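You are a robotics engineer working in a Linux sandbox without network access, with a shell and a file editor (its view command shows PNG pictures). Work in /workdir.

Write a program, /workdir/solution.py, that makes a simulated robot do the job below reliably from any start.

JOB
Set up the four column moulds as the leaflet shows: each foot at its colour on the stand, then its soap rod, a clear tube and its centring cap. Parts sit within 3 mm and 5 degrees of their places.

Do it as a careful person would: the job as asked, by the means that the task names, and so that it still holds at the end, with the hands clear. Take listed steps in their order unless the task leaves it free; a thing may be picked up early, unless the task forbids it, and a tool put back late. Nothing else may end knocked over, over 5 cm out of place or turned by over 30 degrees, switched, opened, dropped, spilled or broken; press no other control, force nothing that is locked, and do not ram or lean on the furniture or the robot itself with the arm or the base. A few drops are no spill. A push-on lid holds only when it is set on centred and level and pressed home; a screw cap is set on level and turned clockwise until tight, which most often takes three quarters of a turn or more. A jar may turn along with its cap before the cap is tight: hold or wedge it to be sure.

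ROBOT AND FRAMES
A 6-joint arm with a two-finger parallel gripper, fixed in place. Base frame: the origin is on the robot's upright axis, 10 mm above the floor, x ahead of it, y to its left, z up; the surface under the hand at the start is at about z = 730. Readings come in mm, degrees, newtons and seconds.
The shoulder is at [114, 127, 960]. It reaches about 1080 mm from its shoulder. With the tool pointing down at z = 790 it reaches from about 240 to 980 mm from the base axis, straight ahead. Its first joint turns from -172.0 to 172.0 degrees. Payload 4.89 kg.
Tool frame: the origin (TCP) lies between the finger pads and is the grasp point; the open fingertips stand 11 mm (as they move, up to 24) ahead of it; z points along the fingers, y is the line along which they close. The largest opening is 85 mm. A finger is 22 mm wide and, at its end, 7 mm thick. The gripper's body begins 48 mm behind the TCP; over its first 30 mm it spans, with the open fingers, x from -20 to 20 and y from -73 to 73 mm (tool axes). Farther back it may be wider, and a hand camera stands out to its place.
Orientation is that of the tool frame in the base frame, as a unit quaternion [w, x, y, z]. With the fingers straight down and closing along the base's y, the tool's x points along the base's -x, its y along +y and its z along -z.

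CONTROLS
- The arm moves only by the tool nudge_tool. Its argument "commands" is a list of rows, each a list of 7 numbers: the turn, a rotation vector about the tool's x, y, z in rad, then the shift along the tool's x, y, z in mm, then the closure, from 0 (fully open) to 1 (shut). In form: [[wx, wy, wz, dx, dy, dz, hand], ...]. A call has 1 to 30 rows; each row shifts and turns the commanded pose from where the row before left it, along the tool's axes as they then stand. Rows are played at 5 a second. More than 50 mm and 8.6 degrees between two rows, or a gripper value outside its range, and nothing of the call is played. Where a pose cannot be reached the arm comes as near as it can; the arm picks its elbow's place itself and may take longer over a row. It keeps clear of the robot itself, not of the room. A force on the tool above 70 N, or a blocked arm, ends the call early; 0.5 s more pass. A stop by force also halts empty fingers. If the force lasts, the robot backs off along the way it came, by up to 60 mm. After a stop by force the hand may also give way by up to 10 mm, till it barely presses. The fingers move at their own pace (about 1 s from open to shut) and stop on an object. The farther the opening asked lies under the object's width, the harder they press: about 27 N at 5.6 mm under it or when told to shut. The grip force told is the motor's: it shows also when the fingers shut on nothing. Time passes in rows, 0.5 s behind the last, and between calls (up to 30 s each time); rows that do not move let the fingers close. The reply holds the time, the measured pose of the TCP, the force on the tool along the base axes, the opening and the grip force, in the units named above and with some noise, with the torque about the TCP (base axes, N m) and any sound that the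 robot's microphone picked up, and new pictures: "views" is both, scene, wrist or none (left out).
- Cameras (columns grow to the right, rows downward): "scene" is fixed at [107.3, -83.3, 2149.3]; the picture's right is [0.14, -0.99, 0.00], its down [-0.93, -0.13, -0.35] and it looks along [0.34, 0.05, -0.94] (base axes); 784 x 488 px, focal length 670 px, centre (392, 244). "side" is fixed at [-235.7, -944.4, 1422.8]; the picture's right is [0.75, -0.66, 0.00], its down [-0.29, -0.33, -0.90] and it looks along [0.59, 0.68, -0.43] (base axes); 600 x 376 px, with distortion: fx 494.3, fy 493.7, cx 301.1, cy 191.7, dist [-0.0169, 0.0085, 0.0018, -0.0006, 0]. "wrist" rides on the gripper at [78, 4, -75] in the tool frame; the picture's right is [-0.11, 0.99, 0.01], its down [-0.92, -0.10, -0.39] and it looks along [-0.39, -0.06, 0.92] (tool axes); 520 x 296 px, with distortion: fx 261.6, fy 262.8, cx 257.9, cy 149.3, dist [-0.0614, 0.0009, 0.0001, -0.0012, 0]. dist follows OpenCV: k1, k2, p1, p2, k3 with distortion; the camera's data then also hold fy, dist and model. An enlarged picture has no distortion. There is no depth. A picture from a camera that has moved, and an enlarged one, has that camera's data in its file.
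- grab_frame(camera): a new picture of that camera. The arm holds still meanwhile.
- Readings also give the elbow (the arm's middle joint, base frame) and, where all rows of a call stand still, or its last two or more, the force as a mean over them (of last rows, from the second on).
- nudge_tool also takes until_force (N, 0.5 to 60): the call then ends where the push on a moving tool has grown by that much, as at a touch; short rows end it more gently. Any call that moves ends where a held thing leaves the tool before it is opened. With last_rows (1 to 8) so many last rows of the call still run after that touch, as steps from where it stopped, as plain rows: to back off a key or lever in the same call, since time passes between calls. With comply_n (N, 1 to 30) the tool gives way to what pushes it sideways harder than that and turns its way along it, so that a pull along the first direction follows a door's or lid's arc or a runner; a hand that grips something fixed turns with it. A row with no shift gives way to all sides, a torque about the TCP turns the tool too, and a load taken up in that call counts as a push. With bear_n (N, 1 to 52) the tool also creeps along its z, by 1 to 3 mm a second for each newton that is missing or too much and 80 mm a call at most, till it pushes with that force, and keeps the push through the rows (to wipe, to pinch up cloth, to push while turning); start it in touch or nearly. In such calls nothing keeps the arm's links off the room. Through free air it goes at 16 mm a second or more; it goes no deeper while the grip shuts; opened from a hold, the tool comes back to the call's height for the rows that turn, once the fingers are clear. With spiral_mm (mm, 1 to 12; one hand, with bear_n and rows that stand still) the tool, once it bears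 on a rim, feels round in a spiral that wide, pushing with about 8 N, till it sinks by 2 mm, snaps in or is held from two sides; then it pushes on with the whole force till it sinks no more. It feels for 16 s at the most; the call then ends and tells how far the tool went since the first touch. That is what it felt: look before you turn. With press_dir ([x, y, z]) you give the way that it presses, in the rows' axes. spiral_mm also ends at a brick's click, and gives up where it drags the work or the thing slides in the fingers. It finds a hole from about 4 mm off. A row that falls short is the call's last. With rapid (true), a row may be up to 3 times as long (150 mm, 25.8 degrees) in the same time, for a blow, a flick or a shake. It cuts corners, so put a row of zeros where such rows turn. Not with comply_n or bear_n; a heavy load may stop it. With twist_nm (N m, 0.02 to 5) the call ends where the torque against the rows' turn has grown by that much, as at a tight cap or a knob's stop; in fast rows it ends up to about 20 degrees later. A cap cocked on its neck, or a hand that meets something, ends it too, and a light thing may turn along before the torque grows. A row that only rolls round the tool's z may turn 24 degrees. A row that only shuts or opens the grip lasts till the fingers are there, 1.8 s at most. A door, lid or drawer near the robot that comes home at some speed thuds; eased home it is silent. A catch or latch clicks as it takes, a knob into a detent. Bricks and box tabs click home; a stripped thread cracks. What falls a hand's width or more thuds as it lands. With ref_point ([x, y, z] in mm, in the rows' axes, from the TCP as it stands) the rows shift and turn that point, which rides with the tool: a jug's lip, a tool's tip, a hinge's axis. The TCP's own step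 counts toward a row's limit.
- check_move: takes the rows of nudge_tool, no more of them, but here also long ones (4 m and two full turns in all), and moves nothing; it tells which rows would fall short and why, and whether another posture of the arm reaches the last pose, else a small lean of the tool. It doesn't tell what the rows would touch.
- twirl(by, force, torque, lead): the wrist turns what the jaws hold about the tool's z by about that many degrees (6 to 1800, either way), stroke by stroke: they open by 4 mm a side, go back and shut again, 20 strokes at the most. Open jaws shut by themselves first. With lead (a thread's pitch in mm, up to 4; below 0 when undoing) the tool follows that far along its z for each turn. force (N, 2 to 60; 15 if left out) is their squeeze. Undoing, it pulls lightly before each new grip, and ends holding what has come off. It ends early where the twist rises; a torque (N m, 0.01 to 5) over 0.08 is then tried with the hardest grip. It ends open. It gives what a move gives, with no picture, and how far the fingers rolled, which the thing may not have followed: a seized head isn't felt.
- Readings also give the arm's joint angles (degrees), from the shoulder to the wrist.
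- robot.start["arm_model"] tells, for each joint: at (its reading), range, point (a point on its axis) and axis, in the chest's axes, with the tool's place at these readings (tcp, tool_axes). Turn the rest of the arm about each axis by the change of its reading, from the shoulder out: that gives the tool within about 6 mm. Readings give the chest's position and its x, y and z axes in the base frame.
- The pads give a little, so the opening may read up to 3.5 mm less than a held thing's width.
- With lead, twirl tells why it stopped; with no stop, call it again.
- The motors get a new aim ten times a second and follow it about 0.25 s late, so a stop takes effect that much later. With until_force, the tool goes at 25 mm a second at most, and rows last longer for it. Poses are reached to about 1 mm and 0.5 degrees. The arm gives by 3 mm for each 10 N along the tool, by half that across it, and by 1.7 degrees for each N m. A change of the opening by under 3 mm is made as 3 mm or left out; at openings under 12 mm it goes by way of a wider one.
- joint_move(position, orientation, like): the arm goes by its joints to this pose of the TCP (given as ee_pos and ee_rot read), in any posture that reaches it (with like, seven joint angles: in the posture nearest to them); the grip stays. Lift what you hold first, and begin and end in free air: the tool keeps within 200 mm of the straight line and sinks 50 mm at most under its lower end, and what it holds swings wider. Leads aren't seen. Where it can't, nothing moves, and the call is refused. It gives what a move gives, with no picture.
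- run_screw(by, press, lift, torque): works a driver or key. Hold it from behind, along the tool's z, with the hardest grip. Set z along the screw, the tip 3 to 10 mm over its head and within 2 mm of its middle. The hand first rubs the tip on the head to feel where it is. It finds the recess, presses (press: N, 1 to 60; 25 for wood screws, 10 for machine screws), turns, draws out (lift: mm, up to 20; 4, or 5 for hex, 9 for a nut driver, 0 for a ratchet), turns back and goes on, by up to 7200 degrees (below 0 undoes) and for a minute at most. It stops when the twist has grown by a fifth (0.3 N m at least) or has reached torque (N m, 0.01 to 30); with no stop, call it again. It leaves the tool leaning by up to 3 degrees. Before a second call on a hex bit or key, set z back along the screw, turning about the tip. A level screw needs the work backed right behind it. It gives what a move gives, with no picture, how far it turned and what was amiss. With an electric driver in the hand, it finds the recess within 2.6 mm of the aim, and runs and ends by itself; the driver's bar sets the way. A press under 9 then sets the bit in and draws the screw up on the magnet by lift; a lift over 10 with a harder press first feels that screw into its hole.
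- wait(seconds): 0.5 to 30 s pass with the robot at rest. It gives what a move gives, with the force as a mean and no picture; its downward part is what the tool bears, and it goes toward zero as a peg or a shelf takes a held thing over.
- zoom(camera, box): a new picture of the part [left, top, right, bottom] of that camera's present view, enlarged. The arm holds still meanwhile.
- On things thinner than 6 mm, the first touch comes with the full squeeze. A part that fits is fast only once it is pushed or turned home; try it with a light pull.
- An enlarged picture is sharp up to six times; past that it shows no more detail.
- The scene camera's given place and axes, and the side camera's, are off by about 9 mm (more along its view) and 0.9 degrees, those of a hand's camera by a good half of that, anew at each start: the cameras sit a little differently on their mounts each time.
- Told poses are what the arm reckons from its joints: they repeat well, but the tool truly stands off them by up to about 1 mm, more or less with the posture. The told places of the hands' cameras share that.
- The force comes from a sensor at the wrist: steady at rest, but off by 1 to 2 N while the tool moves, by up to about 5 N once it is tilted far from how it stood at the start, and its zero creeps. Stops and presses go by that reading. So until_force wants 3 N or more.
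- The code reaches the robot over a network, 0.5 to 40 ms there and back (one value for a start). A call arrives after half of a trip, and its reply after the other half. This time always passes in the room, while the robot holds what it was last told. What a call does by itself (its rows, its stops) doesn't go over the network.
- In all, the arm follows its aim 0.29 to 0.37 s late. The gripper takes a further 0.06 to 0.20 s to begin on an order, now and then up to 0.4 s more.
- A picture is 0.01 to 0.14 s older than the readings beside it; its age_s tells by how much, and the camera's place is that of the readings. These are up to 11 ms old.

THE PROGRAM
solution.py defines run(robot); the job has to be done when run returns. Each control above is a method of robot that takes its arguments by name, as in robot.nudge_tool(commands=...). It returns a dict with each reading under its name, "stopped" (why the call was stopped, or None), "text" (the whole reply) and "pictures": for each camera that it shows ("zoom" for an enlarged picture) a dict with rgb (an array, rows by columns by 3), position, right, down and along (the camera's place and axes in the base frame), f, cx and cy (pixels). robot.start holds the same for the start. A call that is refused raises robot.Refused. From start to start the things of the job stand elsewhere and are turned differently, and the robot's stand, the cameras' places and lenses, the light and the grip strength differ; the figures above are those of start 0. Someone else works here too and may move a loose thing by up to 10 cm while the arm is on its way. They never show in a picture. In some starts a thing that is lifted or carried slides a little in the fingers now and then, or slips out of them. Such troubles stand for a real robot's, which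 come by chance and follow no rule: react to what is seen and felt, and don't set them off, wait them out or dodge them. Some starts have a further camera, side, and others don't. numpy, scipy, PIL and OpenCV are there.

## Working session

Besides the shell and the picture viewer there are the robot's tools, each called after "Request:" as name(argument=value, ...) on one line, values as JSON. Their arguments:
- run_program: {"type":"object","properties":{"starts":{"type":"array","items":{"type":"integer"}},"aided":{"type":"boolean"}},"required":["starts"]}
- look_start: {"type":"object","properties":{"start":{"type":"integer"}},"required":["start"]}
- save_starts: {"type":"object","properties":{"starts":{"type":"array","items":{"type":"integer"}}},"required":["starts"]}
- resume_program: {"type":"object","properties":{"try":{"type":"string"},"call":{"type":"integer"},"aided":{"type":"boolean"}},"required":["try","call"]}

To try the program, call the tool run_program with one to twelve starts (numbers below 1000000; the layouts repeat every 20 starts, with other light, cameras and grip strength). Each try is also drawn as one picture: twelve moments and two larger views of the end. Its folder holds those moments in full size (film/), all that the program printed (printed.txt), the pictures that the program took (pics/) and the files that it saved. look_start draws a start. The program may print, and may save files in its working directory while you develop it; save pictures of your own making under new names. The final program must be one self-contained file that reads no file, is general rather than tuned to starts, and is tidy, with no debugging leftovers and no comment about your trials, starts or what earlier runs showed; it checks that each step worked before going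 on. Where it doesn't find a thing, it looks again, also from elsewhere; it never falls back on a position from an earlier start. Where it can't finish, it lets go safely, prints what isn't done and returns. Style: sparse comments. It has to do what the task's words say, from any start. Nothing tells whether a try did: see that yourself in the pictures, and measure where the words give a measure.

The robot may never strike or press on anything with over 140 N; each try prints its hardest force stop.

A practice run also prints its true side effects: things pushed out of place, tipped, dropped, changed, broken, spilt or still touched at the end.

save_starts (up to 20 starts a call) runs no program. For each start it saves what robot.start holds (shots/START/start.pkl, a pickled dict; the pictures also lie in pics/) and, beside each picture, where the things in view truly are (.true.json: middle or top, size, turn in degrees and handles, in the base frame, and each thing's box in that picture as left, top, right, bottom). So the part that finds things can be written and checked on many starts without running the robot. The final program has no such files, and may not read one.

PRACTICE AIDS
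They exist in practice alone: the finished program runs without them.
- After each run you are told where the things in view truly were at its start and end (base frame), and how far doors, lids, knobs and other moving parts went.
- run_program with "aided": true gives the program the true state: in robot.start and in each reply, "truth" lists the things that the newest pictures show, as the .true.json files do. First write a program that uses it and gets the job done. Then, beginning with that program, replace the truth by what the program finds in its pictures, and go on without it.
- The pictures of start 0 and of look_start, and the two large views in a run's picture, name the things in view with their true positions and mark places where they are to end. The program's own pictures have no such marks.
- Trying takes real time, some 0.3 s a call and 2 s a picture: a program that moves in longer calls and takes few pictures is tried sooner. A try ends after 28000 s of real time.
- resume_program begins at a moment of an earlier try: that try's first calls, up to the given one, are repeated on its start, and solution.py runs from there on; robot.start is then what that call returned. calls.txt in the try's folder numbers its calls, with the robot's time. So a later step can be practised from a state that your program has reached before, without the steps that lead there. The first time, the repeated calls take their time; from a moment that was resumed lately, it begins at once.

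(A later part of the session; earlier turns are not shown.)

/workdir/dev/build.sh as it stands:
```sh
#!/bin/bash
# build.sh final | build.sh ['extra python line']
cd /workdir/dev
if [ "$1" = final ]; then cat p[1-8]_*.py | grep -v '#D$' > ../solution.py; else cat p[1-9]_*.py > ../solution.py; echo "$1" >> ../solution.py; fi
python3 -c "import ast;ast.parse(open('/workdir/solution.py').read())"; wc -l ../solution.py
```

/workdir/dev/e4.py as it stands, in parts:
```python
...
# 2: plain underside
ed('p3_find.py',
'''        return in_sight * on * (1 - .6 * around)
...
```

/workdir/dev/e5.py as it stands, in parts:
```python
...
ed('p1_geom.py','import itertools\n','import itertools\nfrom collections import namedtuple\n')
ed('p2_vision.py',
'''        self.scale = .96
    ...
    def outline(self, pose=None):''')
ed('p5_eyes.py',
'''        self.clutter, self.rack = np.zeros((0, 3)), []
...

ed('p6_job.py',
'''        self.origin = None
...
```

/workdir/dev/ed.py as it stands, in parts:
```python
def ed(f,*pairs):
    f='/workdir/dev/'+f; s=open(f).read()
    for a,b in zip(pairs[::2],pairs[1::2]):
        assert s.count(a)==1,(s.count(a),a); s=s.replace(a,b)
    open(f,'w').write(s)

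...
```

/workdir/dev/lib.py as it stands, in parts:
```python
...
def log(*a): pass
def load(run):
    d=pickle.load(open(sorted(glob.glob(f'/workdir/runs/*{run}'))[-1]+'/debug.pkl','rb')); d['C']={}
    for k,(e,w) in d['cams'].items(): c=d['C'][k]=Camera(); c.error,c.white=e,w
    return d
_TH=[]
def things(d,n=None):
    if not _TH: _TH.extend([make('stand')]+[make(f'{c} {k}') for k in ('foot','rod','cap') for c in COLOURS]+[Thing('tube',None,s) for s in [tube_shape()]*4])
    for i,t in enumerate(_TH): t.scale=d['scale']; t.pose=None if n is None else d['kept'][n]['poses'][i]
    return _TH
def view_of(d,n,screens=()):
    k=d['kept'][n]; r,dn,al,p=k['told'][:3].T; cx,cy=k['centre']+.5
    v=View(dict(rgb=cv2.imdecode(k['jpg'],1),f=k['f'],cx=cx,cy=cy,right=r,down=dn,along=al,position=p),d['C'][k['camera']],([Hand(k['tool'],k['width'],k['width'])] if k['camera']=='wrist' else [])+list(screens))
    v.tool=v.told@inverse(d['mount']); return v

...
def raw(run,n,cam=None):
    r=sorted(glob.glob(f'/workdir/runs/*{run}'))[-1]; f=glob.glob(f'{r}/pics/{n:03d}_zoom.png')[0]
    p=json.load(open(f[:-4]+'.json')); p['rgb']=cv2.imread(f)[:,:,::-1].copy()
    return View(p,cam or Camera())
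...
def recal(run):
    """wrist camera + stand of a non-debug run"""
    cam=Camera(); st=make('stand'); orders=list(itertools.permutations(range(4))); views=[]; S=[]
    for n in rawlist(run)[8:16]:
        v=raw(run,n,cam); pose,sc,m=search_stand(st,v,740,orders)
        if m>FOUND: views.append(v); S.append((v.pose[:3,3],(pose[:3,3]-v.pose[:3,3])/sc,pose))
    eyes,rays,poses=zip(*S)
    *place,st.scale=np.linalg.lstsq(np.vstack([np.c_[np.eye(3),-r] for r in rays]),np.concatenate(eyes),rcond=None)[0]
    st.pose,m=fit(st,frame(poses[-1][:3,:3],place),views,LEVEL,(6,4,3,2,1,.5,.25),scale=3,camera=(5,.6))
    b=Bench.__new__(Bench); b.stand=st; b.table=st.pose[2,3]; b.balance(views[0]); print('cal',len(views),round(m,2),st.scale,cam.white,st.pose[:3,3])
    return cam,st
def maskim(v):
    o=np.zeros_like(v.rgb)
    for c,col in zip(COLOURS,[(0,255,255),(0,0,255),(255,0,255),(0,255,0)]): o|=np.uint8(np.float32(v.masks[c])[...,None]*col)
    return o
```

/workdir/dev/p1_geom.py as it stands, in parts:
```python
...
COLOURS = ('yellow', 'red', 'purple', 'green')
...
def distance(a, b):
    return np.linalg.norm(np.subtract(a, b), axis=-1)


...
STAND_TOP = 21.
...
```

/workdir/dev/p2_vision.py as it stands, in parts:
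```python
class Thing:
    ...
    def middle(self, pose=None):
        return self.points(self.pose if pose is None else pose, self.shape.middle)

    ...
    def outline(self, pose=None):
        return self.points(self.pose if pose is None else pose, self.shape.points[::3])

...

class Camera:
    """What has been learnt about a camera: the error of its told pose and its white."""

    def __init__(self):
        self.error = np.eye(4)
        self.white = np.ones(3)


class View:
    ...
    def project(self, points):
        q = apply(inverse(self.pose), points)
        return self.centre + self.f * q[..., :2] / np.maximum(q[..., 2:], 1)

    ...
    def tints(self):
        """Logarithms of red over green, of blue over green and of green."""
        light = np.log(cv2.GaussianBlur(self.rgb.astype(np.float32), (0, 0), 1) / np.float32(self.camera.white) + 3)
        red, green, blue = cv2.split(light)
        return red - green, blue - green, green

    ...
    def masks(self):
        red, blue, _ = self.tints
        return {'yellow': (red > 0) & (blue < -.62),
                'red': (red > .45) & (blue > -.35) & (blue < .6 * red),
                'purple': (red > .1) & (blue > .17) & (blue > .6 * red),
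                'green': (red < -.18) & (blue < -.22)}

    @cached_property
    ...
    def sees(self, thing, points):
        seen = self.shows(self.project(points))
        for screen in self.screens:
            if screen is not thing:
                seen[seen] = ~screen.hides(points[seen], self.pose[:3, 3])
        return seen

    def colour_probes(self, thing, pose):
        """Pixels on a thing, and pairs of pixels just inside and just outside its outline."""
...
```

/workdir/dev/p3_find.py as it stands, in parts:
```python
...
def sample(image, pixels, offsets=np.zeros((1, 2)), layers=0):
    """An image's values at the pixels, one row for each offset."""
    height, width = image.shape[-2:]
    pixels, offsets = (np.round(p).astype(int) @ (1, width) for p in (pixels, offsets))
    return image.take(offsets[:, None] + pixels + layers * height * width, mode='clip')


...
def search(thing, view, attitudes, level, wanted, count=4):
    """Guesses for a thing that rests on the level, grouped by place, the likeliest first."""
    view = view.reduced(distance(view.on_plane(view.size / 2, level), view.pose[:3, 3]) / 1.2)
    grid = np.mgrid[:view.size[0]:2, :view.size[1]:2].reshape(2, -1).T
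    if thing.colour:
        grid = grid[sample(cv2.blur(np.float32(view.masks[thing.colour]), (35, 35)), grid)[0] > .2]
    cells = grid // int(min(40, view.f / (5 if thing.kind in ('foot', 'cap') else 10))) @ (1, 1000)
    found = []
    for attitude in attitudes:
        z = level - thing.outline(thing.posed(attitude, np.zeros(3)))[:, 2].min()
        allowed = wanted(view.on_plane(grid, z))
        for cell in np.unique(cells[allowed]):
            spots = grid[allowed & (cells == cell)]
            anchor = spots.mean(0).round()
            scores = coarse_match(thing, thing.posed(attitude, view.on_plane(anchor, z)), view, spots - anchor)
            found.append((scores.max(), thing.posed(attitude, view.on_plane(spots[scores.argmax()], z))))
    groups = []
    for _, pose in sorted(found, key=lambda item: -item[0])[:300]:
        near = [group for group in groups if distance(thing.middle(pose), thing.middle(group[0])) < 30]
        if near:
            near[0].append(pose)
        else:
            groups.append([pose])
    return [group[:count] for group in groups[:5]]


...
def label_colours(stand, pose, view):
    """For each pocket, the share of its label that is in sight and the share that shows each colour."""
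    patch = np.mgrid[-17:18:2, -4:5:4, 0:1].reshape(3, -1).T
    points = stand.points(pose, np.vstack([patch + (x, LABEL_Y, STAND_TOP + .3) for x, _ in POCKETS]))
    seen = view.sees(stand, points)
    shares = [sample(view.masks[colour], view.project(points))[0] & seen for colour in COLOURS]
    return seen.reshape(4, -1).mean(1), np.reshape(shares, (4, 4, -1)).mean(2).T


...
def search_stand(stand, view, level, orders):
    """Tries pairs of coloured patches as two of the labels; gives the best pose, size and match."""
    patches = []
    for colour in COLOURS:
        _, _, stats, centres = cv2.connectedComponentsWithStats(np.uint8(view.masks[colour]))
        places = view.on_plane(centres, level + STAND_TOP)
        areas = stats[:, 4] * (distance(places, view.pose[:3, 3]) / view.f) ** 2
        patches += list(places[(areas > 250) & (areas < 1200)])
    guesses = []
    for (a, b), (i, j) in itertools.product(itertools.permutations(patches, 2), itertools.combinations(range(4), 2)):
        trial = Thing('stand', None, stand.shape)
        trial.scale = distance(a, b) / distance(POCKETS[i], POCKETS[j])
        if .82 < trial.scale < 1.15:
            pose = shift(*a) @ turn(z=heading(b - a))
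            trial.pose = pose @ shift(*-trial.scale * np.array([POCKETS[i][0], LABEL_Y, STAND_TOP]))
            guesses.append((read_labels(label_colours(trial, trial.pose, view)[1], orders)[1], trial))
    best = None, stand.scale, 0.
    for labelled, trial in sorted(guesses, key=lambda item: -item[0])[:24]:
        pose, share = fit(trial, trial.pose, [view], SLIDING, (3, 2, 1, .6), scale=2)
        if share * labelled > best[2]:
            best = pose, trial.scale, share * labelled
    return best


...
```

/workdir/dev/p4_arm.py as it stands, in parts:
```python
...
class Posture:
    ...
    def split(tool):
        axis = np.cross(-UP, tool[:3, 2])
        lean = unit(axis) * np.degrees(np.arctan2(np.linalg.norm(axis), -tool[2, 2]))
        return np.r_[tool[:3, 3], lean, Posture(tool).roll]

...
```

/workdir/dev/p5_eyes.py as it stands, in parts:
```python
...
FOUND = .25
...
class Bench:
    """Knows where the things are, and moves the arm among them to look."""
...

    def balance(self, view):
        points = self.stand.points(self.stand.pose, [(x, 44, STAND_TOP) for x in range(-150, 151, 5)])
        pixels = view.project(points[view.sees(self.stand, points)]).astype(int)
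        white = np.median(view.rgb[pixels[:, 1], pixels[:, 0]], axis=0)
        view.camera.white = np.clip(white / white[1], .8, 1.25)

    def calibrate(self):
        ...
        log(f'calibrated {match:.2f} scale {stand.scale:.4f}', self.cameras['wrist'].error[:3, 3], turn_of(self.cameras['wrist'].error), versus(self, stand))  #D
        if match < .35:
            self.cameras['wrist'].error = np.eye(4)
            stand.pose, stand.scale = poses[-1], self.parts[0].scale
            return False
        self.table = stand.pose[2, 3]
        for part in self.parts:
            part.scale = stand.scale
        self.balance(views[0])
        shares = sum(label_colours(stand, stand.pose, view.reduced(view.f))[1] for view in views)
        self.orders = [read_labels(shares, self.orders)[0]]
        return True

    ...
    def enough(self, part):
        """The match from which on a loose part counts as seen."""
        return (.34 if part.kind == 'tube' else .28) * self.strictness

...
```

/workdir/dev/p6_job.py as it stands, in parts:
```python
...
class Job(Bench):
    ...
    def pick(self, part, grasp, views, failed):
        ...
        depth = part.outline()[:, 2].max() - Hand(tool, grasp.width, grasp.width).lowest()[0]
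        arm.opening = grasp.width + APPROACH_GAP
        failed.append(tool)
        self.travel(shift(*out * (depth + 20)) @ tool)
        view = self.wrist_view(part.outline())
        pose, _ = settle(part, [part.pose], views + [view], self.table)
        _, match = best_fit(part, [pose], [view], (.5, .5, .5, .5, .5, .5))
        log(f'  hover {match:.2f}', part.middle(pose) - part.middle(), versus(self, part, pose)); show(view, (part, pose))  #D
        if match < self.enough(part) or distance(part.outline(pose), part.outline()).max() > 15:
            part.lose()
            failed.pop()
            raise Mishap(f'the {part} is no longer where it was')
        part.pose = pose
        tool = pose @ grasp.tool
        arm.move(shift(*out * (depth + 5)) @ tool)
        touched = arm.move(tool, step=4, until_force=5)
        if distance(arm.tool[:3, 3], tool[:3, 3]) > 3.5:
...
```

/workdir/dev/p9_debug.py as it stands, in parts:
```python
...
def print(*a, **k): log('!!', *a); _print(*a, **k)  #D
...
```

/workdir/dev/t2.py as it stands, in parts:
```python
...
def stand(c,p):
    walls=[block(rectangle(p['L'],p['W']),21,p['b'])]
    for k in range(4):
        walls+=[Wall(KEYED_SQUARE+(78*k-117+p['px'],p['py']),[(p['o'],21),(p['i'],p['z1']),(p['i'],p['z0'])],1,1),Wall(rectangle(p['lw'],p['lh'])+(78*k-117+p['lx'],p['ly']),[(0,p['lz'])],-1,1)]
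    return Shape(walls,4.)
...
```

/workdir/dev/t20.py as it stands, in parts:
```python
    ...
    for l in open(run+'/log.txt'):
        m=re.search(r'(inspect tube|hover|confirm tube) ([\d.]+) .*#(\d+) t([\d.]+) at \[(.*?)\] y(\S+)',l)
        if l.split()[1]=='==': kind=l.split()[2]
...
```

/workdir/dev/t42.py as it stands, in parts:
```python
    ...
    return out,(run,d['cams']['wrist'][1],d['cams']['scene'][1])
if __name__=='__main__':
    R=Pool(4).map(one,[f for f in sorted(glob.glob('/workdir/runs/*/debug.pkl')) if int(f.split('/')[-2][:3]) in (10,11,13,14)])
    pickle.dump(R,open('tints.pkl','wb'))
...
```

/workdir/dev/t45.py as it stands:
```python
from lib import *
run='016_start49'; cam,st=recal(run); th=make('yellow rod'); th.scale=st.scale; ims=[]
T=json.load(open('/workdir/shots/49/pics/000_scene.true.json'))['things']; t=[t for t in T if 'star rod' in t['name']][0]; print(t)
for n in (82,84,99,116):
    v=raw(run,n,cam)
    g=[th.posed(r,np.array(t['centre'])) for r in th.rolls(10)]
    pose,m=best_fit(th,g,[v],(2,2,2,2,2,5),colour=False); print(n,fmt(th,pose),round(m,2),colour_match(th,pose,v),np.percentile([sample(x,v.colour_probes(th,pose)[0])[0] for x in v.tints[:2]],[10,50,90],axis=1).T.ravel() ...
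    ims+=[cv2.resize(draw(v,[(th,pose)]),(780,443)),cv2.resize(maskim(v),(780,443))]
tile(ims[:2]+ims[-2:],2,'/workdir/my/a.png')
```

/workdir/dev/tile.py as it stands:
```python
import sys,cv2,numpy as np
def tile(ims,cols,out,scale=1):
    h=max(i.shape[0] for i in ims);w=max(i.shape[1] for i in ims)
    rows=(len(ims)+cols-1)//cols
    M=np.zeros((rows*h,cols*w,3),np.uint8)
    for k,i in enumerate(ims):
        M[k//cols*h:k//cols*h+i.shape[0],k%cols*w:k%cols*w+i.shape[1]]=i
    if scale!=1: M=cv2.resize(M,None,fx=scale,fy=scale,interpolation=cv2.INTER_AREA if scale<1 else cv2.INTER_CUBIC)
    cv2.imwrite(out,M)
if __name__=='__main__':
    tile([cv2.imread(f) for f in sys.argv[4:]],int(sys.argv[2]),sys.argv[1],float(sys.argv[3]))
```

View /workdir/my/a.png

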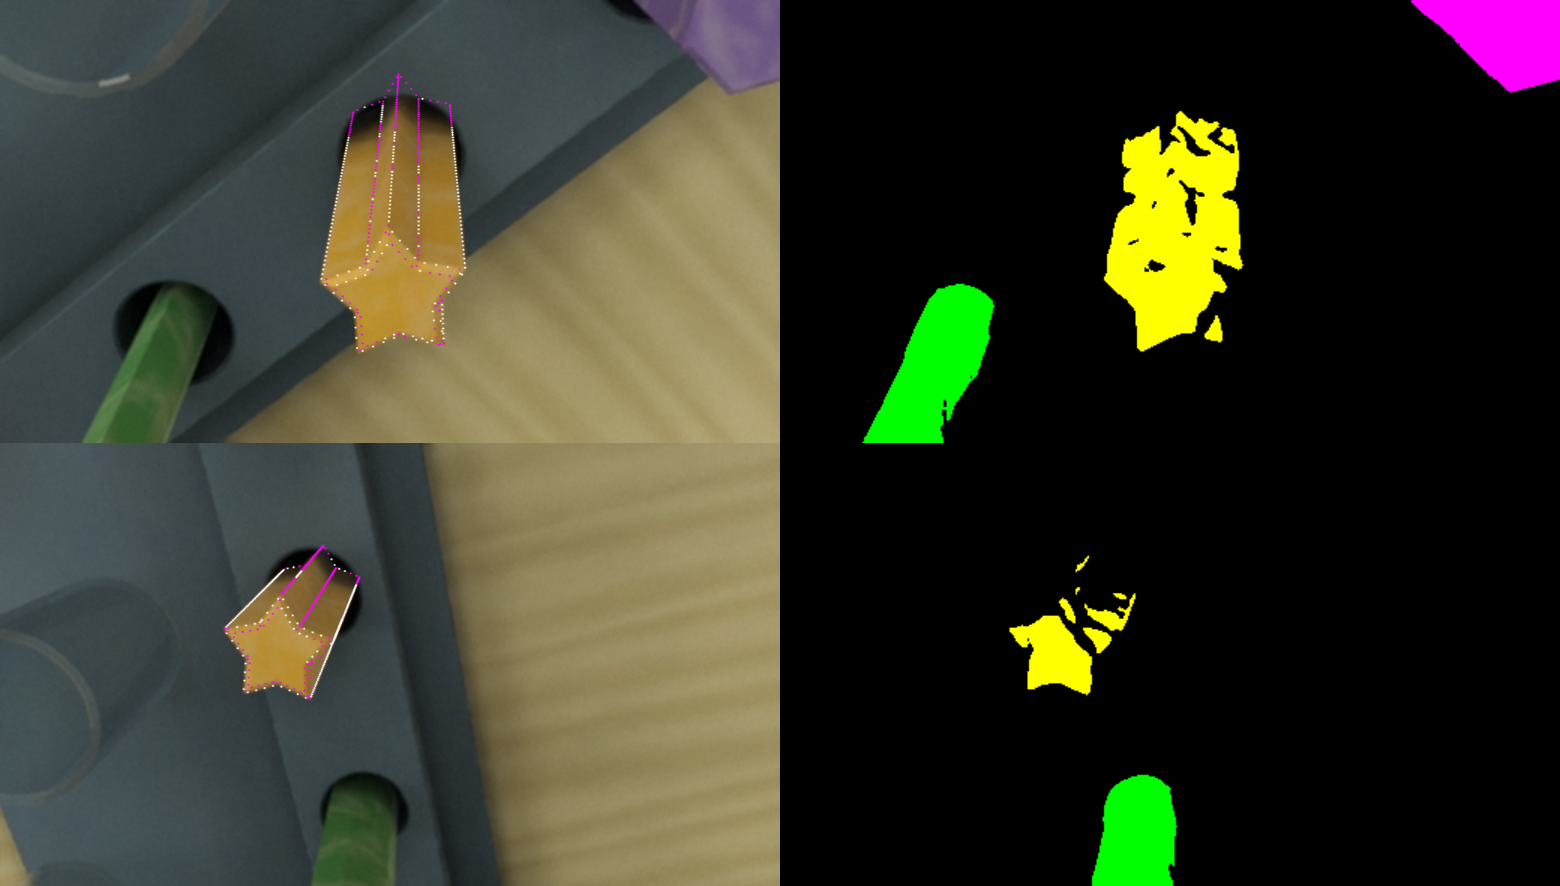

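```bash
cd /workdir/dev; mkdir -p bak016; cp p*.py bak016/; cat ed.py
cat > e6.py <<'EOF'
from ed import ed
ed('p2_vision.py','''class Camera:
    """What has been learnt about a camera: the error of its told pose and its white."""
''','''# The stretch of directions, in the plane of red over green and blue over green, that each colour takes.
HUES = {'yellow': (-100, -45), 'red': (-45, 30), 'purple': (30, 88), 'green': (-172, -105)}


class Camera:
    """What has been learnt about a camera: the error of its told pose, its white and the table's tint."""
''','''        self.white = np.ones(3)
''','''        self.white = np.ones(3)
        self.wood = .15 - .25j
''','''        red, blue, _ = self.tints
        return {'yellow': (red > 0) & (blue < -.62),
                'red': (red > .45) & (blue > -.35) & (blue < .6 * red),
                'purple': (red > .1) & (blue > .17) & (blue > .6 * red),
                'green': (red < -.18) & (blue < -.22)}
''','''        """For each colour, how surely a pixel shows it rather than some mix of grey and wood."""
        tint, wood = self.tints[0] + 1j * self.tints[1], self.camera.wood
        vivid = (abs(tint - wood * (tint / wood).real.clip(0, 1.15)) / .1 - 1).clip(0, 1)
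        hue = np.angle(tint, deg=True)
        return {colour: vivid * ((hue > low) & (hue < high)) for colour, (low, high) in HUES.items()}
''')
ed('p3_find.py','cv2.blur(np.float32(view.masks[thing.colour]), (35, 35))','cv2.blur(view.masks[thing.colour], (35, 35))',
 'view.project(points))[0] & seen for','view.project(points))[0] * seen for',
 'np.uint8(view.masks[colour]))','np.uint8(view.masks[colour] > .9))')
ed('p5_eyes.py','''        points = self.stand.points(self.stand.pose, [(x, 44, STAND_TOP) for x in range(-150, 151, 5)])
        pixels = view.project(points[view.sees(self.stand, points)]).astype(int)
        white = np.median(view.rgb[pixels[:, 1], pixels[:, 0]], axis=0)
        view.camera.white = np.clip(white / white[1], .8, 1.25)
''','''        """Takes a camera's white from the stand, and the tint of the table from beside it."""
        def colour_along(*lines):
            points = self.stand.points(self.stand.pose, [(x, *line) for x in range(-150, 151, 5) for line in lines])
            pixels = [view.project(points[view.sees(self.stand, points)]).astype(int).T for view in views]
            values = np.vstack([view.rgb[rows, columns] for view, (columns, rows) in zip(views, pixels)]) + 3.
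            return np.median(values / values[:, 1:2], axis=0)

        camera = views[0].camera
        camera.white = colour_along((44, STAND_TOP)).clip(.8, 1.25)
        red, _, blue = np.log(colour_along((-85, 0), (85, 0)) / camera.white)
        camera.wood = complex(red, min(blue, -.05))
''','def balance(self, view):','def balance(self, *views):','self.balance(views[0])','self.balance(*views)')
ed('lib.py','''c.error,c.white=e,w
''','''c.error,c.white=e,w
    if len(d['kept'])>17 and d['kept'][16]['camera']=='scene':
        b=Bench.__new__(Bench); b.stand=things(d,17)[0]; b.balance(*[view_of(d,n) for n in range(8,16)]); b.balance(view_of(d,16))
''','b.balance(views[0]); print(\'cal\',len(views),round(m,2),st.scale,cam.white,','b.balance(*views); print(\'cal\',len(views),round(m,2),st.scale,cam.white,cam.wood,')
EOF
python3 e6.py; python3 t45.py; cp ../my/a.png ../my/b.png
cat > t46.py <<'EOF'
from lib import *
ims=[]
for run,ns in (('016_start53',(7,30,97,111,118,122)),('016_start49',(92,99,118,127,130,185))):
    cam,st=recal(run)
    for n in ns:
        v=raw(run,n,cam); ims+=[cv2.resize(v.rgb[:,:,::-1],(312,177)),cv2.resize(maskim(v),(312,177))]
    print(v.masks['red'].dtype)
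tile(ims,6,'/workdir/my/a.png')
EOF
python3 t46.py
```

```text
def ed(f,*pairs):
    f='/workdir/dev/'+f; s=open(f).read()
    for a,b in zip(pairs[::2],pairs[1::2]):
        assert s.count(a)==1,(s.count(a),a); s=s.replace(a,b)
    open(f,'w').write(s)

def cut(f,a,b,new):
    f='/workdir/dev/'+f; s=open(f).read(); i=s.index(a); j=s.index(b,i) if b else len(s); open(f,'w').write(s[:i]+new+s[j:])
cal 8 0.51 0.929428515033285 [1.   1.   0.93] (0.08117549361485629-0.28347153991543755j) [638.    -8.89 741.98]
{'name': 'yellow soap star rod', 'centre': [582.0, -278.0, 803.0], 'size': [25.0, 24.0, 100.0], 'yaw': -74.0, 'tilt': 0, 'foot_top_z': [753.0, 853.0], 'box': [442, 177, 454, 192]}
82 [ 580.8 -279.5  803.5] yaw 68.6 tilt 0.5 0.49 [0.96] [ 0.23  0.26  0.28 -0.97 -0.72 -0.6 ]
84 [ 581.2 -279.1  804.1] yaw 69.1 tilt 0.2 0.41 [0.98] [ 0.23  0.25  0.26 -0.9  -0.69 -0.57]
99 [ 580.9 -279.1  804.4] yaw -2.6 tilt 0.1 0.42 [0.98] [ 0.22  0.23  0.25 -0.83 -0.66 -0.56]
116 [ 580.7 -278.7  804.8] yaw 69.1 tilt 0.2 0.47 [0.96] [ 0.21  0.25  0.27 -0.7  -0.59 -0.51]
cal 8 0.55 0.9843958147860342 [0.95 1.   1.05] (0.21279833379994273-0.18395544501813724j) [ 561.44 -113.09  748.75]
float32
cal 8 0.51 0.929428515033285 [1.   1.   0.93] (0.08117549361485629-0.28347153991543755j) [638.    -8.89 741.98]
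float32
```

View /workdir/my/a.png

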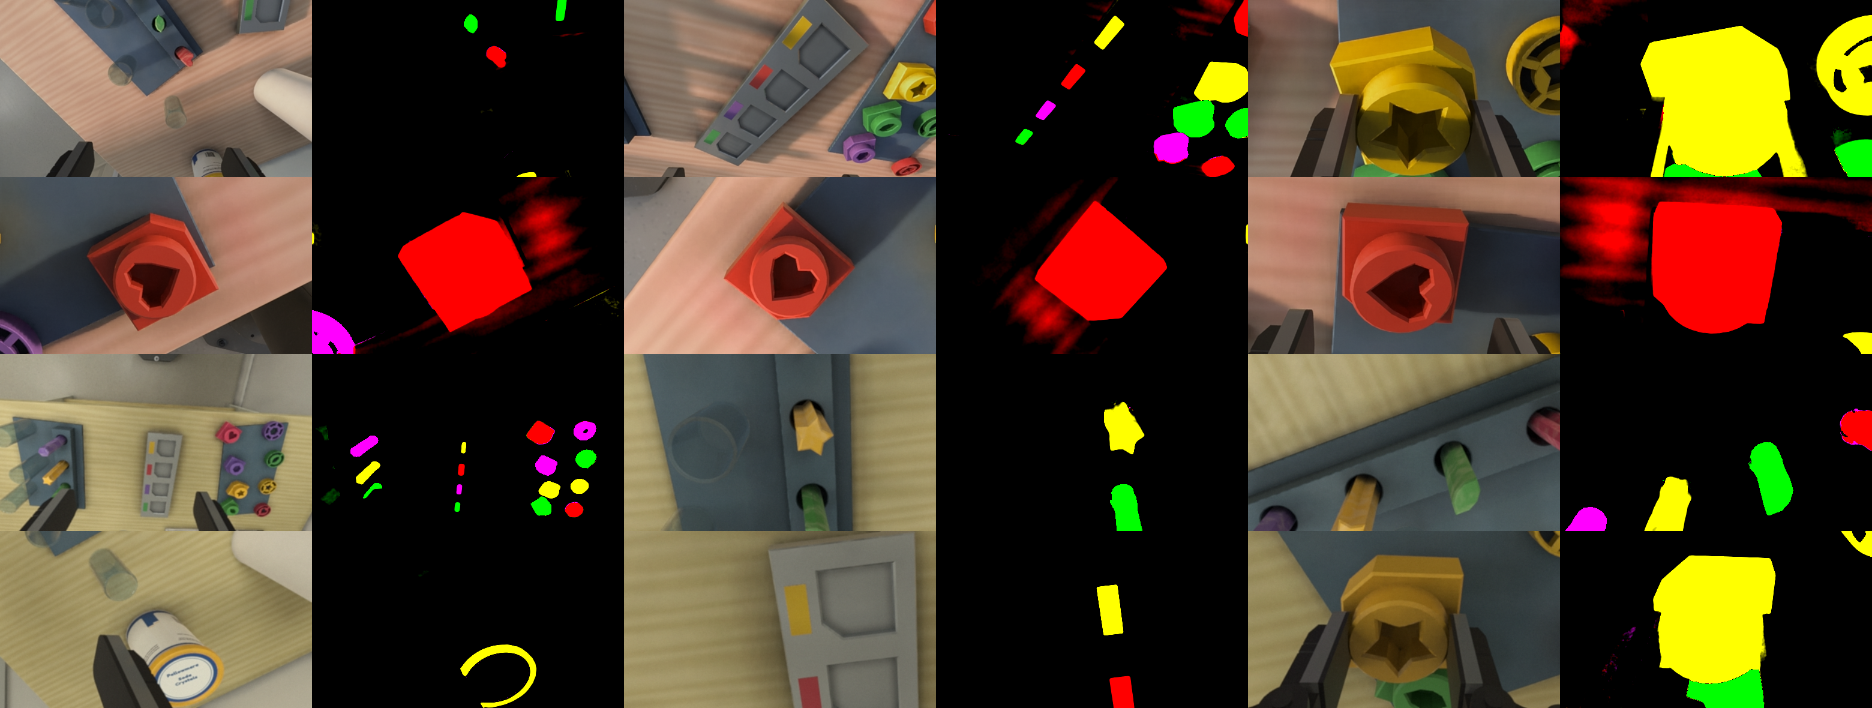

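```bash
cd /workdir/dev; cat > t47.py <<'EOF'
from lib import *
import re
from multiprocessing import Pool
def one(f):
    run=f.split('/')[-2]; d=load(run); out=[]; part=None
    for l in open(f.replace('debug.pkl','log.txt')):
        m=re.search(r'(inspect|confirm) (\w+ \w+) ([\d.]+) .*#(\d+)',l); h=re.search(r'hover ([\d.]+) .*#(\d+)',l)
        if 'inspect tube' in l: part=None
        if m: what,part,sc,n=m.groups()
        elif h and part: what='hover'; sc,n=h.groups()
        else: continue
        n=int(n)
        if float(sc)<.35 or n+1>=len(d['kept']): continue
        T=things(d,n+1 if what!='hover' else n); t=[t for t in T if str(t)==part]
        if not t or t[0].pose is None: continue
        t=t[0]; v=view_of(d,n,[o for o in T if o.pose is not None and distance(o.middle(),t.middle())<130])
        on,_,ar=v.colour_probes(t,t.pose); tint=v.tints[0]+1j*v.tints[1]
        out.append((run,n,what,t.kind,t.colour,sample(tint,on)[0],sample(tint,ar)[0],v.camera.wood))
    T=things(d,17); v=view_of(d,16)
    for t in T:
        if t.colour and t.pose is not None:
            on,_,ar=v.colour_probes(t,t.pose); tint=v.tints[0]+1j*v.tints[1]
            out.append((run,16,'scene',t.kind,t.colour,sample(tint,on)[0],sample(tint,ar)[0],v.camera.wood))
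    print(run,np.round([d['C']['wrist'].wood,d['C']['scene'].wood],2),re.search(r'calibrated (\S+)',open(f.replace('debug.pkl','log.txt')).read())[1], 'inspect med', np.median([float(x) for x in re.findall(r'inspect \w+ [a-z]+ ([\d.]+)',open(f.replace('debug.pkl','log.txt')).read())]),'tube',re.findall(r'inspect tube ([\d.]+)',open(f.replace('debug.pkl','log.txt')).read())[:6])
    return out
if __name__=='__main__':
    R=sum(Pool(2).map(one,[f for f in sorted(glob.glob('/workdir/runs/*/debug.pkl')) if int(f.split('/')[-2][:3]) in (13,14,15)]),[])
    pickle.dump(R,open('tints2.pkl','wb'))
EOF
python3 t47.py; cat > t48.py <<'EOF'
from lib import *
R=pickle.load(open('tints2.pkl','rb'))
def mk(t,w,c,least):
    hue=np.angle(t,deg=True); return (abs(t-w*(t/w).real.clip(0,1.15))/least-1).clip(0,1)*((hue>HUES[c][0])&(hue<HUES[c][1]))
for c in COLOURS:
    for least in (.08,.11,.14,.18,.22,.26):
        rows=[r for r in R if r[4]==c and r[2]!='confirm']
        on=np.array([mk(r[5],r[7],c,least).mean() for r in rows]); ar=np.array([mk(r[6],r[7],c,least).mean() for r in rows])
        print(c,least,'on',np.percentile(on,[0,2,10,50]),'around',np.percentile(ar,[50,90,98,100]),'match',np.percentile(on*(1-.6*ar),[0,2,10,50]))
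    print('  hue',np.percentile([np.median(np.angle(r[5],deg=True)) for r in rows],[0,2,50,98,100]),'vivid',np.percentile([np.median(abs(r[5]-r[7]*(r[5]/r[7]).real.clip(0,1.15))) for r in rows],[0,2,10,50]))
EOF
python3 t48.py
```

```text
013_start17 [0.09-0.32j 0.09-0.31j] 0.57 inspect med 0.58 tube ['0.48', '0.48', '0.50', '0.47', '0.59']
013_start9 [0.15-0.26j 0.16-0.26j] 0.51 inspect med 0.53 tube ['0.53', '0.50', '0.61', '0.52', '0.50']
014_start27 [0.12-0.16j 0.12-0.16j] 0.57 inspect med 0.62 tube ['0.58', '0.61', '0.71', '0.55']
014_start36 [0.05-0.24j 0.05-0.24j] 0.59 inspect med 0.59 tube ['0.43', '0.45', '0.47', '0.47']
015_start1 [0.15-0.18j 0.15-0.18j] 0.56 inspect med 0.58 tube ['0.50', '0.48', '0.50', '0.53', '0.54']
015_start10 [0.09-0.23j 0.09-0.23j] 0.56 inspect med 0.58 tube ['0.50', '0.49', '0.50', '0.51', '0.50']
015_start5 [0.15-0.22j 0.15-0.22j] 0.58 inspect med 0.57 tube ['0.53', '0.55', '0.60', '0.62', '0.59']
015_start6 [0.14-0.16j 0.14-0.15j] 0.59 inspect med 0.605 tube ['0.61', '0.55', '0.58', '0.62']
013_start12 [0.06-0.34j 0.06-0.33j] 0.57 inspect med 0.59 tube ['0.42', '0.48', '0.48', '0.64', '0.60']
013_start15 [0.11-0.2j 0.11-0.2j] 0.56 inspect med 0.58 tube ['0.48', '0.48', '0.14', '0.47', '0.47']
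014_start20 [0.06-0.31j 0.06-0.32j] 0.55 inspect med 0.59 tube ['0.58', '0.53', '0.52', '0.53']
014_start22 [0.14-0.14j 0.14-0.14j] 0.59 inspect med 0.61 tube ['0.53', '0.55', '0.65', '0.61']
014_start38 [0.12-0.25j 0.12-0.24j] 0.54 inspect med 0.585 tube ['0.48', '0.45', '0.47', '0.58']
014_start39 [0.14-0.3j 0.13-0.3j] 0.57 inspect med 0.605 tube ['0.54', '0.55', '0.57', '0.67']
015_start3 [0.1-0.27j 0.1-0.27j] 0.56 inspect med 0.57 tube ['0.57', '0.53', '0.63', '0.53', '0.62']
015_start4 [0.14-0.15j 0.13-0.14j] 0.58 inspect med 0.62 tube ['0.61', '0.61', '0.57', '0.68', '0.49', '0.63']
yellow 0.08 on [nan nan nan nan] around [nan nan nan nan] match [nan nan nan nan]
yellow 0.11 on [nan nan nan nan] around [nan nan nan nan] match [nan nan nan nan]
yellow 0.14 on [nan nan nan nan] around [nan nan nan nan] match [nan nan nan nan]
yellow 0.18 on [nan nan nan nan] around [nan nan nan nan] match [nan nan nan nan]
yellow 0.22 on [nan nan nan nan] around [nan nan nan nan] match [nan nan nan nan]
yellow 0.26 on [nan nan nan nan] around [nan nan nan nan] match [nan nan nan nan]
  hue [nan nan nan nan nan] vivid [nan nan nan nan]
red 0.08 on [0.95 0.98 1.   1.  ] around [0.   0.03 0.14 0.25] match [0.85 0.92 0.96 1.  ]
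red 0.11 on [0.95 0.98 1.   1.  ] around [0.   0.03 0.09 0.25] match [0.85 0.95 0.98 1.  ]
red 0.14 on [0.95 0.98 1.   1.  ] around [0.   0.01 0.07 0.25] match [0.85 0.95 0.98 1.  ]
red 0.18 on [0.95 0.98 1.   1.  ] around [0.   0.   0.06 0.25] match [0.85 0.96 0.98 1.  ]
red 0.22 on [0.95 0.98 0.99 1.  ] around [0.   0.   0.06 0.24] match [0.84 0.96 0.98 1.  ]
red 0.26 on [0.94 0.95 0.97 1.  ] around [0.   0.   0.06 0.22] match [0.83 0.95 0.96 1.  ]
  hue [-11.43  -9.61   3.16  14.12  16.13] vivid [0.62 0.66 0.72 0.9 ]
purple 0.08 on [nan nan nan nan] around [nan nan nan nan] match [nan nan nan nan]
purple 0.11 on [nan nan nan nan] around [nan nan nan nan] match [nan nan nan nan]
purple 0.14 on [nan nan nan nan] around [nan nan nan nan] match [nan nan nan nan]
purple 0.18 on [nan nan nan nan] around [nan nan nan nan] match [nan nan nan nan]
purple 0.22 on [nan nan nan nan] around [nan nan nan nan] match [nan nan nan nan]
purple 0.26 on [nan nan nan nan] around [nan nan nan nan] match [nan nan nan nan]
  hue [nan nan nan nan nan] vivid [nan nan nan nan]
green 0.08 on [nan nan nan nan] around [nan nan nan nan] match [nan nan nan nan]
green 0.11 on [nan nan nan nan] around [nan nan nan nan] match [nan nan nan nan]
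green 0.14 on [nan nan nan nan] around [nan nan nan nan] match [nan nan nan nan]
green 0.18 on [nan nan nan nan] around [nan nan nan nan] match [nan nan nan nan]
green 0.22 on [nan nan nan nan] around [nan nan nan nan] match [nan nan nan nan]
green 0.26 on [nan nan nan nan] around [nan nan nan nan] match [nan nan nan nan]
  hue [nan nan nan nan nan] vivid [nan nan nan nan]/workdir/dev/t48.py:8: RuntimeWarning: Mean of empty slice.
  on=np.array([mk(r[5],r[7],c,least).mean() for r in rows]); ar=np.array([mk(r[6],r[7],c,least).mean() for r in rows])
numpy/_core/_methods.py:144: RuntimeWarning: invalid value encountered in divide
  ret = ret.dtype.type(ret / rcount)
numpy/_core/fromnumeric.py:3860: RuntimeWarning: Mean of empty slice.
  return _methods._mean(a, axis=axis, dtype=dtype,
```

```bash
cd /workdir/dev; sed -i "s/r\[2\]!='confirm'\]/r[2]!='confirm' and len(r[5])>30 and len(r[6])>5]/" t48.py; python3 t48.py | grep -v '^red'
```

```text
yellow 0.08 on [0.95 0.98 0.99 1.  ] around [0.   0.07 0.13 0.29] match [0.79 0.92 0.96 1.  ]
yellow 0.11 on [0.95 0.97 0.98 1.  ] around [0.   0.02 0.11 0.24] match [0.81 0.93 0.98 1.  ]
yellow 0.14 on [0.95 0.96 0.98 1.  ] around [0.  0.  0.1 0.2] match [0.83 0.93 0.97 1.  ]
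yellow 0.18 on [0.95 0.95 0.97 1.  ] around [0.   0.   0.08 0.18] match [0.85 0.94 0.97 1.  ]
yellow 0.22 on [0.89 0.93 0.96 1.  ] around [0.   0.   0.07 0.16] match [0.86 0.93 0.96 1.  ]
yellow 0.26 on [0.78 0.87 0.94 1.  ] around [0.   0.   0.07 0.12] match [0.76 0.87 0.93 0.99]
  hue [-85.4  -84.83 -80.31 -72.74 -72.13] vivid [0.49 0.58 0.69 1.1 ]
  hue [-11.43  -9.61   3.16  14.12  16.13] vivid [0.62 0.66 0.72 0.9 ]
purple 0.08 on [0.9  0.96 0.98 1.  ] around [0.   0.   0.05 0.12] match [0.9  0.93 0.98 1.  ]
purple 0.11 on [0.9  0.96 0.98 1.  ] around [0.   0.   0.05 0.12] match [0.9  0.93 0.98 1.  ]
purple 0.14 on [0.9  0.96 0.97 1.  ] around [0.   0.   0.04 0.12] match [0.9  0.93 0.97 1.  ]
purple 0.18 on [0.9  0.91 0.95 1.  ] around [0.   0.   0.03 0.12] match [0.9  0.91 0.94 1.  ]
purple 0.22 on [0.76 0.78 0.85 0.99] around [0.   0.   0.03 0.12] match [0.76 0.78 0.85 0.99]
purple 0.26 on [0.55 0.59 0.7  0.98] around [0.   0.   0.03 0.11] match [0.55 0.59 0.7  0.98]
  hue [43.39 47.52 59.95 63.63 64.11] vivid [0.4  0.41 0.45 0.62]
green 0.08 on [0.95 0.98 0.99 1.  ] around [0.   0.06 0.16 0.25] match [0.85 0.9  0.96 1.  ]
green 0.11 on [0.95 0.98 0.99 1.  ] around [0.   0.04 0.16 0.25] match [0.85 0.9  0.96 1.  ]
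green 0.14 on [0.95 0.97 0.99 1.  ] around [0.   0.04 0.16 0.25] match [0.85 0.91 0.95 1.  ]
green 0.18 on [0.93 0.96 0.98 1.  ] around [0.   0.03 0.13 0.24] match [0.86 0.9  0.95 1.  ]
green 0.22 on [0.82 0.88 0.96 1.  ] around [0.   0.03 0.12 0.22] match [0.78 0.84 0.93 1.  ]
green 0.26 on [0.63 0.73 0.89 1.  ] around [0.   0.02 0.11 0.19] match [0.61 0.71 0.87 1.  ]
  hue [-143.1  -142.15 -134.45 -121.66 -119.33] vivid [0.42 0.46 0.54 0.74]
```

```bash
cd /workdir/dev; cat > e7.py <<'EOF'
from ed import ed
ed('p2_vision.py','''# The stretch of directions, in the plane of red over green and blue over green, that each colour takes.
HUES = {'yellow': (-100, -45), 'red': (-45, 30), 'purple': (30, 88), 'green': (-172, -105)}
''','''# Each colour's range of directions in the plane of tints, and the distance from which on it counts.
HUES = {'yellow': (-102, -48, .13), 'red': (-48, 30, .22), 'purple': (30, 88, .12), 'green': (-172, -102, .14)}
''','''        vivid = (abs(tint - wood * (tint / wood).real.clip(0, 1.15)) / .1 - 1).clip(0, 1)
        hue = np.angle(tint, deg=True)
        return {colour: vivid * ((hue > low) & (hue < high)) for colour, (low, high) in HUES.items()}
''','''        hue, vivid = np.angle(tint, deg=True), abs(tint - wood * (tint / wood).real.clip(0, 1.15))
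        return {colour: (vivid / least - 1).clip(0, 1) * ((hue > low) & (hue < high))
                for colour, (low, high, least) in HUES.items()}
''')
EOF
python3 e7.py; python3 - <<'EOF'
import glob,re,numpy as np
from collections import defaultdict
D=defaultdict(list)
for f in sorted(glob.glob('/workdir/runs/01[2345]*/log.txt')):
    kind=None
    for l in open(f):
        m=re.search(r'== (\w+)',l)
        if m: kind=m[1]
        m=re.search(r' (hover|hold|stand) ([\d.]+)',l)
        if m and kind:
            D[m[1],kind].append(float(m[2]))
            if m[1]=='hover' and float(m[2])<.42: print(f.split('/')[-2],kind,l.strip()[:110])
        m=re.search(r' (confirm|support) [a-z ]*?(\w+) ([\d.]+)',l)
        if m and kind: D[m[1],m[2],kind].append(float(m[3]))
        m=re.search(r' confirm [a-z ]*?(\w+) ([\d.]+) \[([\d.]+)',l)
        if m and kind: D['confirmcolour',m[1]].append(float(m[3]))
for k in sorted(D): print(k,len(D[k]),np.percentile(D[k],[0,2,10,50,90]).round(2))
EOF
```

```text
012_start11 foot 182   hover 0.02 [ 0.1 -0.1 -0.4] #34 t0.3 ERR [-51.5 -20.2   0.7] -2.3
012_start11 tube 698   hover 0.41 [ 0.1  0.1 -0.0] #141 t0.2 ERR [-0.0 -1.0 -1.2] -4.8
012_start11 tube 776   hover 0.41 [-0.2  0.2 -0.3] #149 t0.2 ERR [ 0.1 -0.9 -1.3] -1.5
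012_start12 tube 675   hover 0.41 [0.1 0.2 0.3] #95 t0.2 ERR [-0.8 -0.1 -0.4] 1.5
012_start14 foot 219   hover 0.00 [ 0.1  0.0 -0.3] #38 t0.2 ERR [81.5 39.2  0.8] -4.1
012_start7 tube 862   hover 0.06 [ 0.0 -0.0 -0.1] #133 t0.0 ERR [-57.5  15.4  -0.1] 7.2
013_start12 tube 739   hover 0.38 [-0.0 -0.0  0.2] #131 t90.1 ERR [-0.7  0.1 -0.1] -4.3
013_start17 foot 259   hover 0.00 [ 0.0  0.0 -0.1] #44 t0.4 ERR [-95.3  -9.0   1.1] 2.6
013_start9 foot 210   hover 0.02 [ 0.0 -0.1 -0.2] #38 t0.2 ERR [-45.6 -25.3   0.2] 0.7
014_start36 tube 468   hover 0.41 [0.1 0.1 0.0] #88 t0.3 at [ 457.3 -429.4  778.2] y-2.1
015_start4 tube 586   hover 0.05 [ 0.1 -0.1 -0.2] #121 t0.1 ERR [-34.7  76.8  -1.8] -5.2
015_start6 foot 254   hover 0.01 [-0.1  0.1 -0.4] #46 t0.3 ERR [40.0 32.1  1.3] 0.3
('confirm', 'cap', 'cap') 151 [0.57 0.59 0.6  0.64 0.69]
('confirm', 'cap', 'foot') 6 [0.61 0.61 0.62 0.63 0.7 ]
('confirm', 'cap', 'rod') 3 [0.66 0.66 0.67 0.69 0.72]
('confirm', 'foot', 'foot') 82 [0.57 0.57 0.61 0.65 0.7 ]
('confirm', 'foot', 'rod') 20 [0.54 0.54 0.55 0.6  0.67]
('confirm', 'rod', 'rod') 82 [0.5  0.52 0.54 0.6  0.66]
('confirm', 'rod', 'tube') 16 [0.54 0.55 0.56 0.6  0.63]
('confirm', 'tube', 'cap') 16 [0.49 0.49 0.5  0.57 0.63]
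('confirm', 'tube', 'tube') 81 [0.48 0.49 0.5  0.55 0.6 ]
('confirmcolour', 'cap') 160 [0.8 0.8 0.9 0.9 0.9]
('confirmcolour', 'foot') 102 [0.8 0.9 0.9 1.  1. ]
('confirmcolour', 'rod') 98 [0.6 0.7 0.7 0.8 0.8]
('confirmcolour', 'tube') 97 [0.7 0.7 0.8 0.9 1. ]
('hold', 'cap') 400 [0.52 0.55 0.56 0.6  0.67]
('hold', 'foot') 269 [0.6  0.62 0.65 0.7  0.75]
('hold', 'rod') 267 [0.51 0.53 0.57 0.64 0.7 ]
('hold', 'tube') 362 [0.33 0.37 0.41 0.47 0.54]
('hover', 'cap') 145 [0.48 0.59 0.6  0.63 0.69]
('hover', 'foot') 142 [0.   0.02 0.53 0.68 0.74]
('hover', 'rod') 120 [0.44 0.49 0.52 0.57 0.71]
('hover', 'tube') 104 [0.05 0.38 0.42 0.5  0.59]
('stand', 'cap') 88 [0.   0.1  0.37 0.52 0.6 ]
('stand', 'foot') 165 [0.   0.49 0.53 0.62 0.71]
('stand', 'rod') 162 [0.47 0.5  0.54 0.63 0.7 ]
('stand', 'tube') 257 [0.02 0.39 0.47 0.54 0.62]
('support', 'foot', 'rod') 81 [0.46 0.47 0.48 0.53 0.59]
('support', 'foot', 'tube') 172 [0.26 0.29 0.34 0.46 0.55]
('support', 'rod', 'cap') 84 [0.3  0.32 0.35 0.44 0.57]
('support', 'stand', 'foot') 82 [0.56 0.58 0.62 0.66 0.72]
('support', 'stand', 'rod') 81 [0.47 0.48 0.53 0.61 0.66]
('support', 'stand', 'tube') 172 [0.36 0.42 0.46 0.52 0.58]
('support', 'tube', 'cap') 84 [0.37 0.39 0.41 0.45 0.54]
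```

```bash
cd /workdir/dev; python3 - <<'EOF'
from ed import ed
ed('p6_job.py','if match < self.enough(part) or distance(part.outline(pose)','if match < FOUND * self.strictness or distance(part.outline(pose)')
EOF
cat > t49.py <<'EOF'
from lib import *
rows=[]
for s in sorted(int(p.split('/')[-1]) for p in glob.glob('/workdir/shots/*')):
    r=[s]
    for c in ('wrist','scene'):
        g=cv2.imread(f'/workdir/shots/{s}/pics/000_{c}.png',0).astype(np.float32)
        def grad(im): return np.hypot(cv2.Sobel(im,-1,1,0),cv2.Sobel(im,-1,0,1))
        a,b=grad(g),grad(cv2.GaussianBlur(g,(0,0),2)); m=(b>np.percentile(b,98))&(b>=cv2.dilate(b,np.ones((3,3)))*.97)
        n=np.median(abs(cv2.Laplacian(cv2.GaussianBlur(g,(0,0),.6),-1)))
        r+=[np.median(a[m]/b[m]),n,np.median(g),(g>250).mean()]
    rows.append(r)
R=np.array(rows)
for i,n in enumerate('wsharp wnoise wmed wclip ssharp snoise smed sclip'.split(),1):
    o=R[:,i].argsort(); print(n,[(int(R[k,0]),round(float(R[k,i]),2)) for k in list(o[:6])+list(o[-5:])],'49:',R[R[:,0]==49,i])
EOF
python3 t49.py; ./build.sh
```

```text
wsharp [(1011, 1.79), (1022, 1.83), (1030, 1.84), (49, 1.87), (9, 1.88), (1067, 1.9), (1073, 2.78), (1015, 2.85), (1026, 2.91), (1054, 2.94), (1009, 2.98)] 49: [1.87]
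wnoise [(53, 1.02), (1015, 1.17), (1064, 1.18), (1067, 1.22), (1022, 1.29), (49, 1.32), (1043, 2.8), (1074, 2.8), (1075, 2.89), (1007, 3.12), (1047, 3.13)] 49: [1.32]
wmed [(1070, 75.0), (1021, 106.0), (1056, 108.0), (1002, 109.0), (1032, 109.0), (1036, 110.0), (1006, 171.0), (18, 172.0), (1028, 172.0), (3, 190.0), (1037, 191.0)] 49: [129.]
wclip [(0, 0.0), (2, 0.0), (3, 0.0), (4, 0.0), (6, 0.0), (5, 0.0), (1063, 0.0), (18, 0.0), (1000, 0.0), (1003, 0.01), (1, 0.03)] 49: [0.]
ssharp [(13, 2.52), (1003, 2.52), (1021, 2.54), (1013, 2.55), (1056, 2.56), (1016, 2.59), (1064, 3.31), (1055, 3.32), (1070, 3.34), (1058, 3.34), (1076, 3.36)] 49: [2.88]
snoise [(1030, 1.08), (1026, 1.14), (1019, 1.15), (10, 1.18), (4, 1.18), (17, 1.24), (1064, 2.92), (1039, 2.92), (1015, 2.95), (1007, 2.96), (1076, 3.3)] 49: [2.02]
smed [(1073, 113.0), (10, 117.0), (1005, 120.0), (1004, 120.0), (1062, 120.0), (1022, 123.0), (1000, 170.0), (5, 171.0), (1023, 175.0), (1028, 194.0), (1076, 194.0)] 49: [152.]
sclip [(3, 0.0), (2, 0.0), (7, 0.0), (9, 0.0), (12, 0.0), (14, 0.0), (13, 0.01), (1056, 0.02), (1, 0.02), (1076, 0.02), (1028, 0.03)] 49: [0.01]
1696 ../solution.py
```

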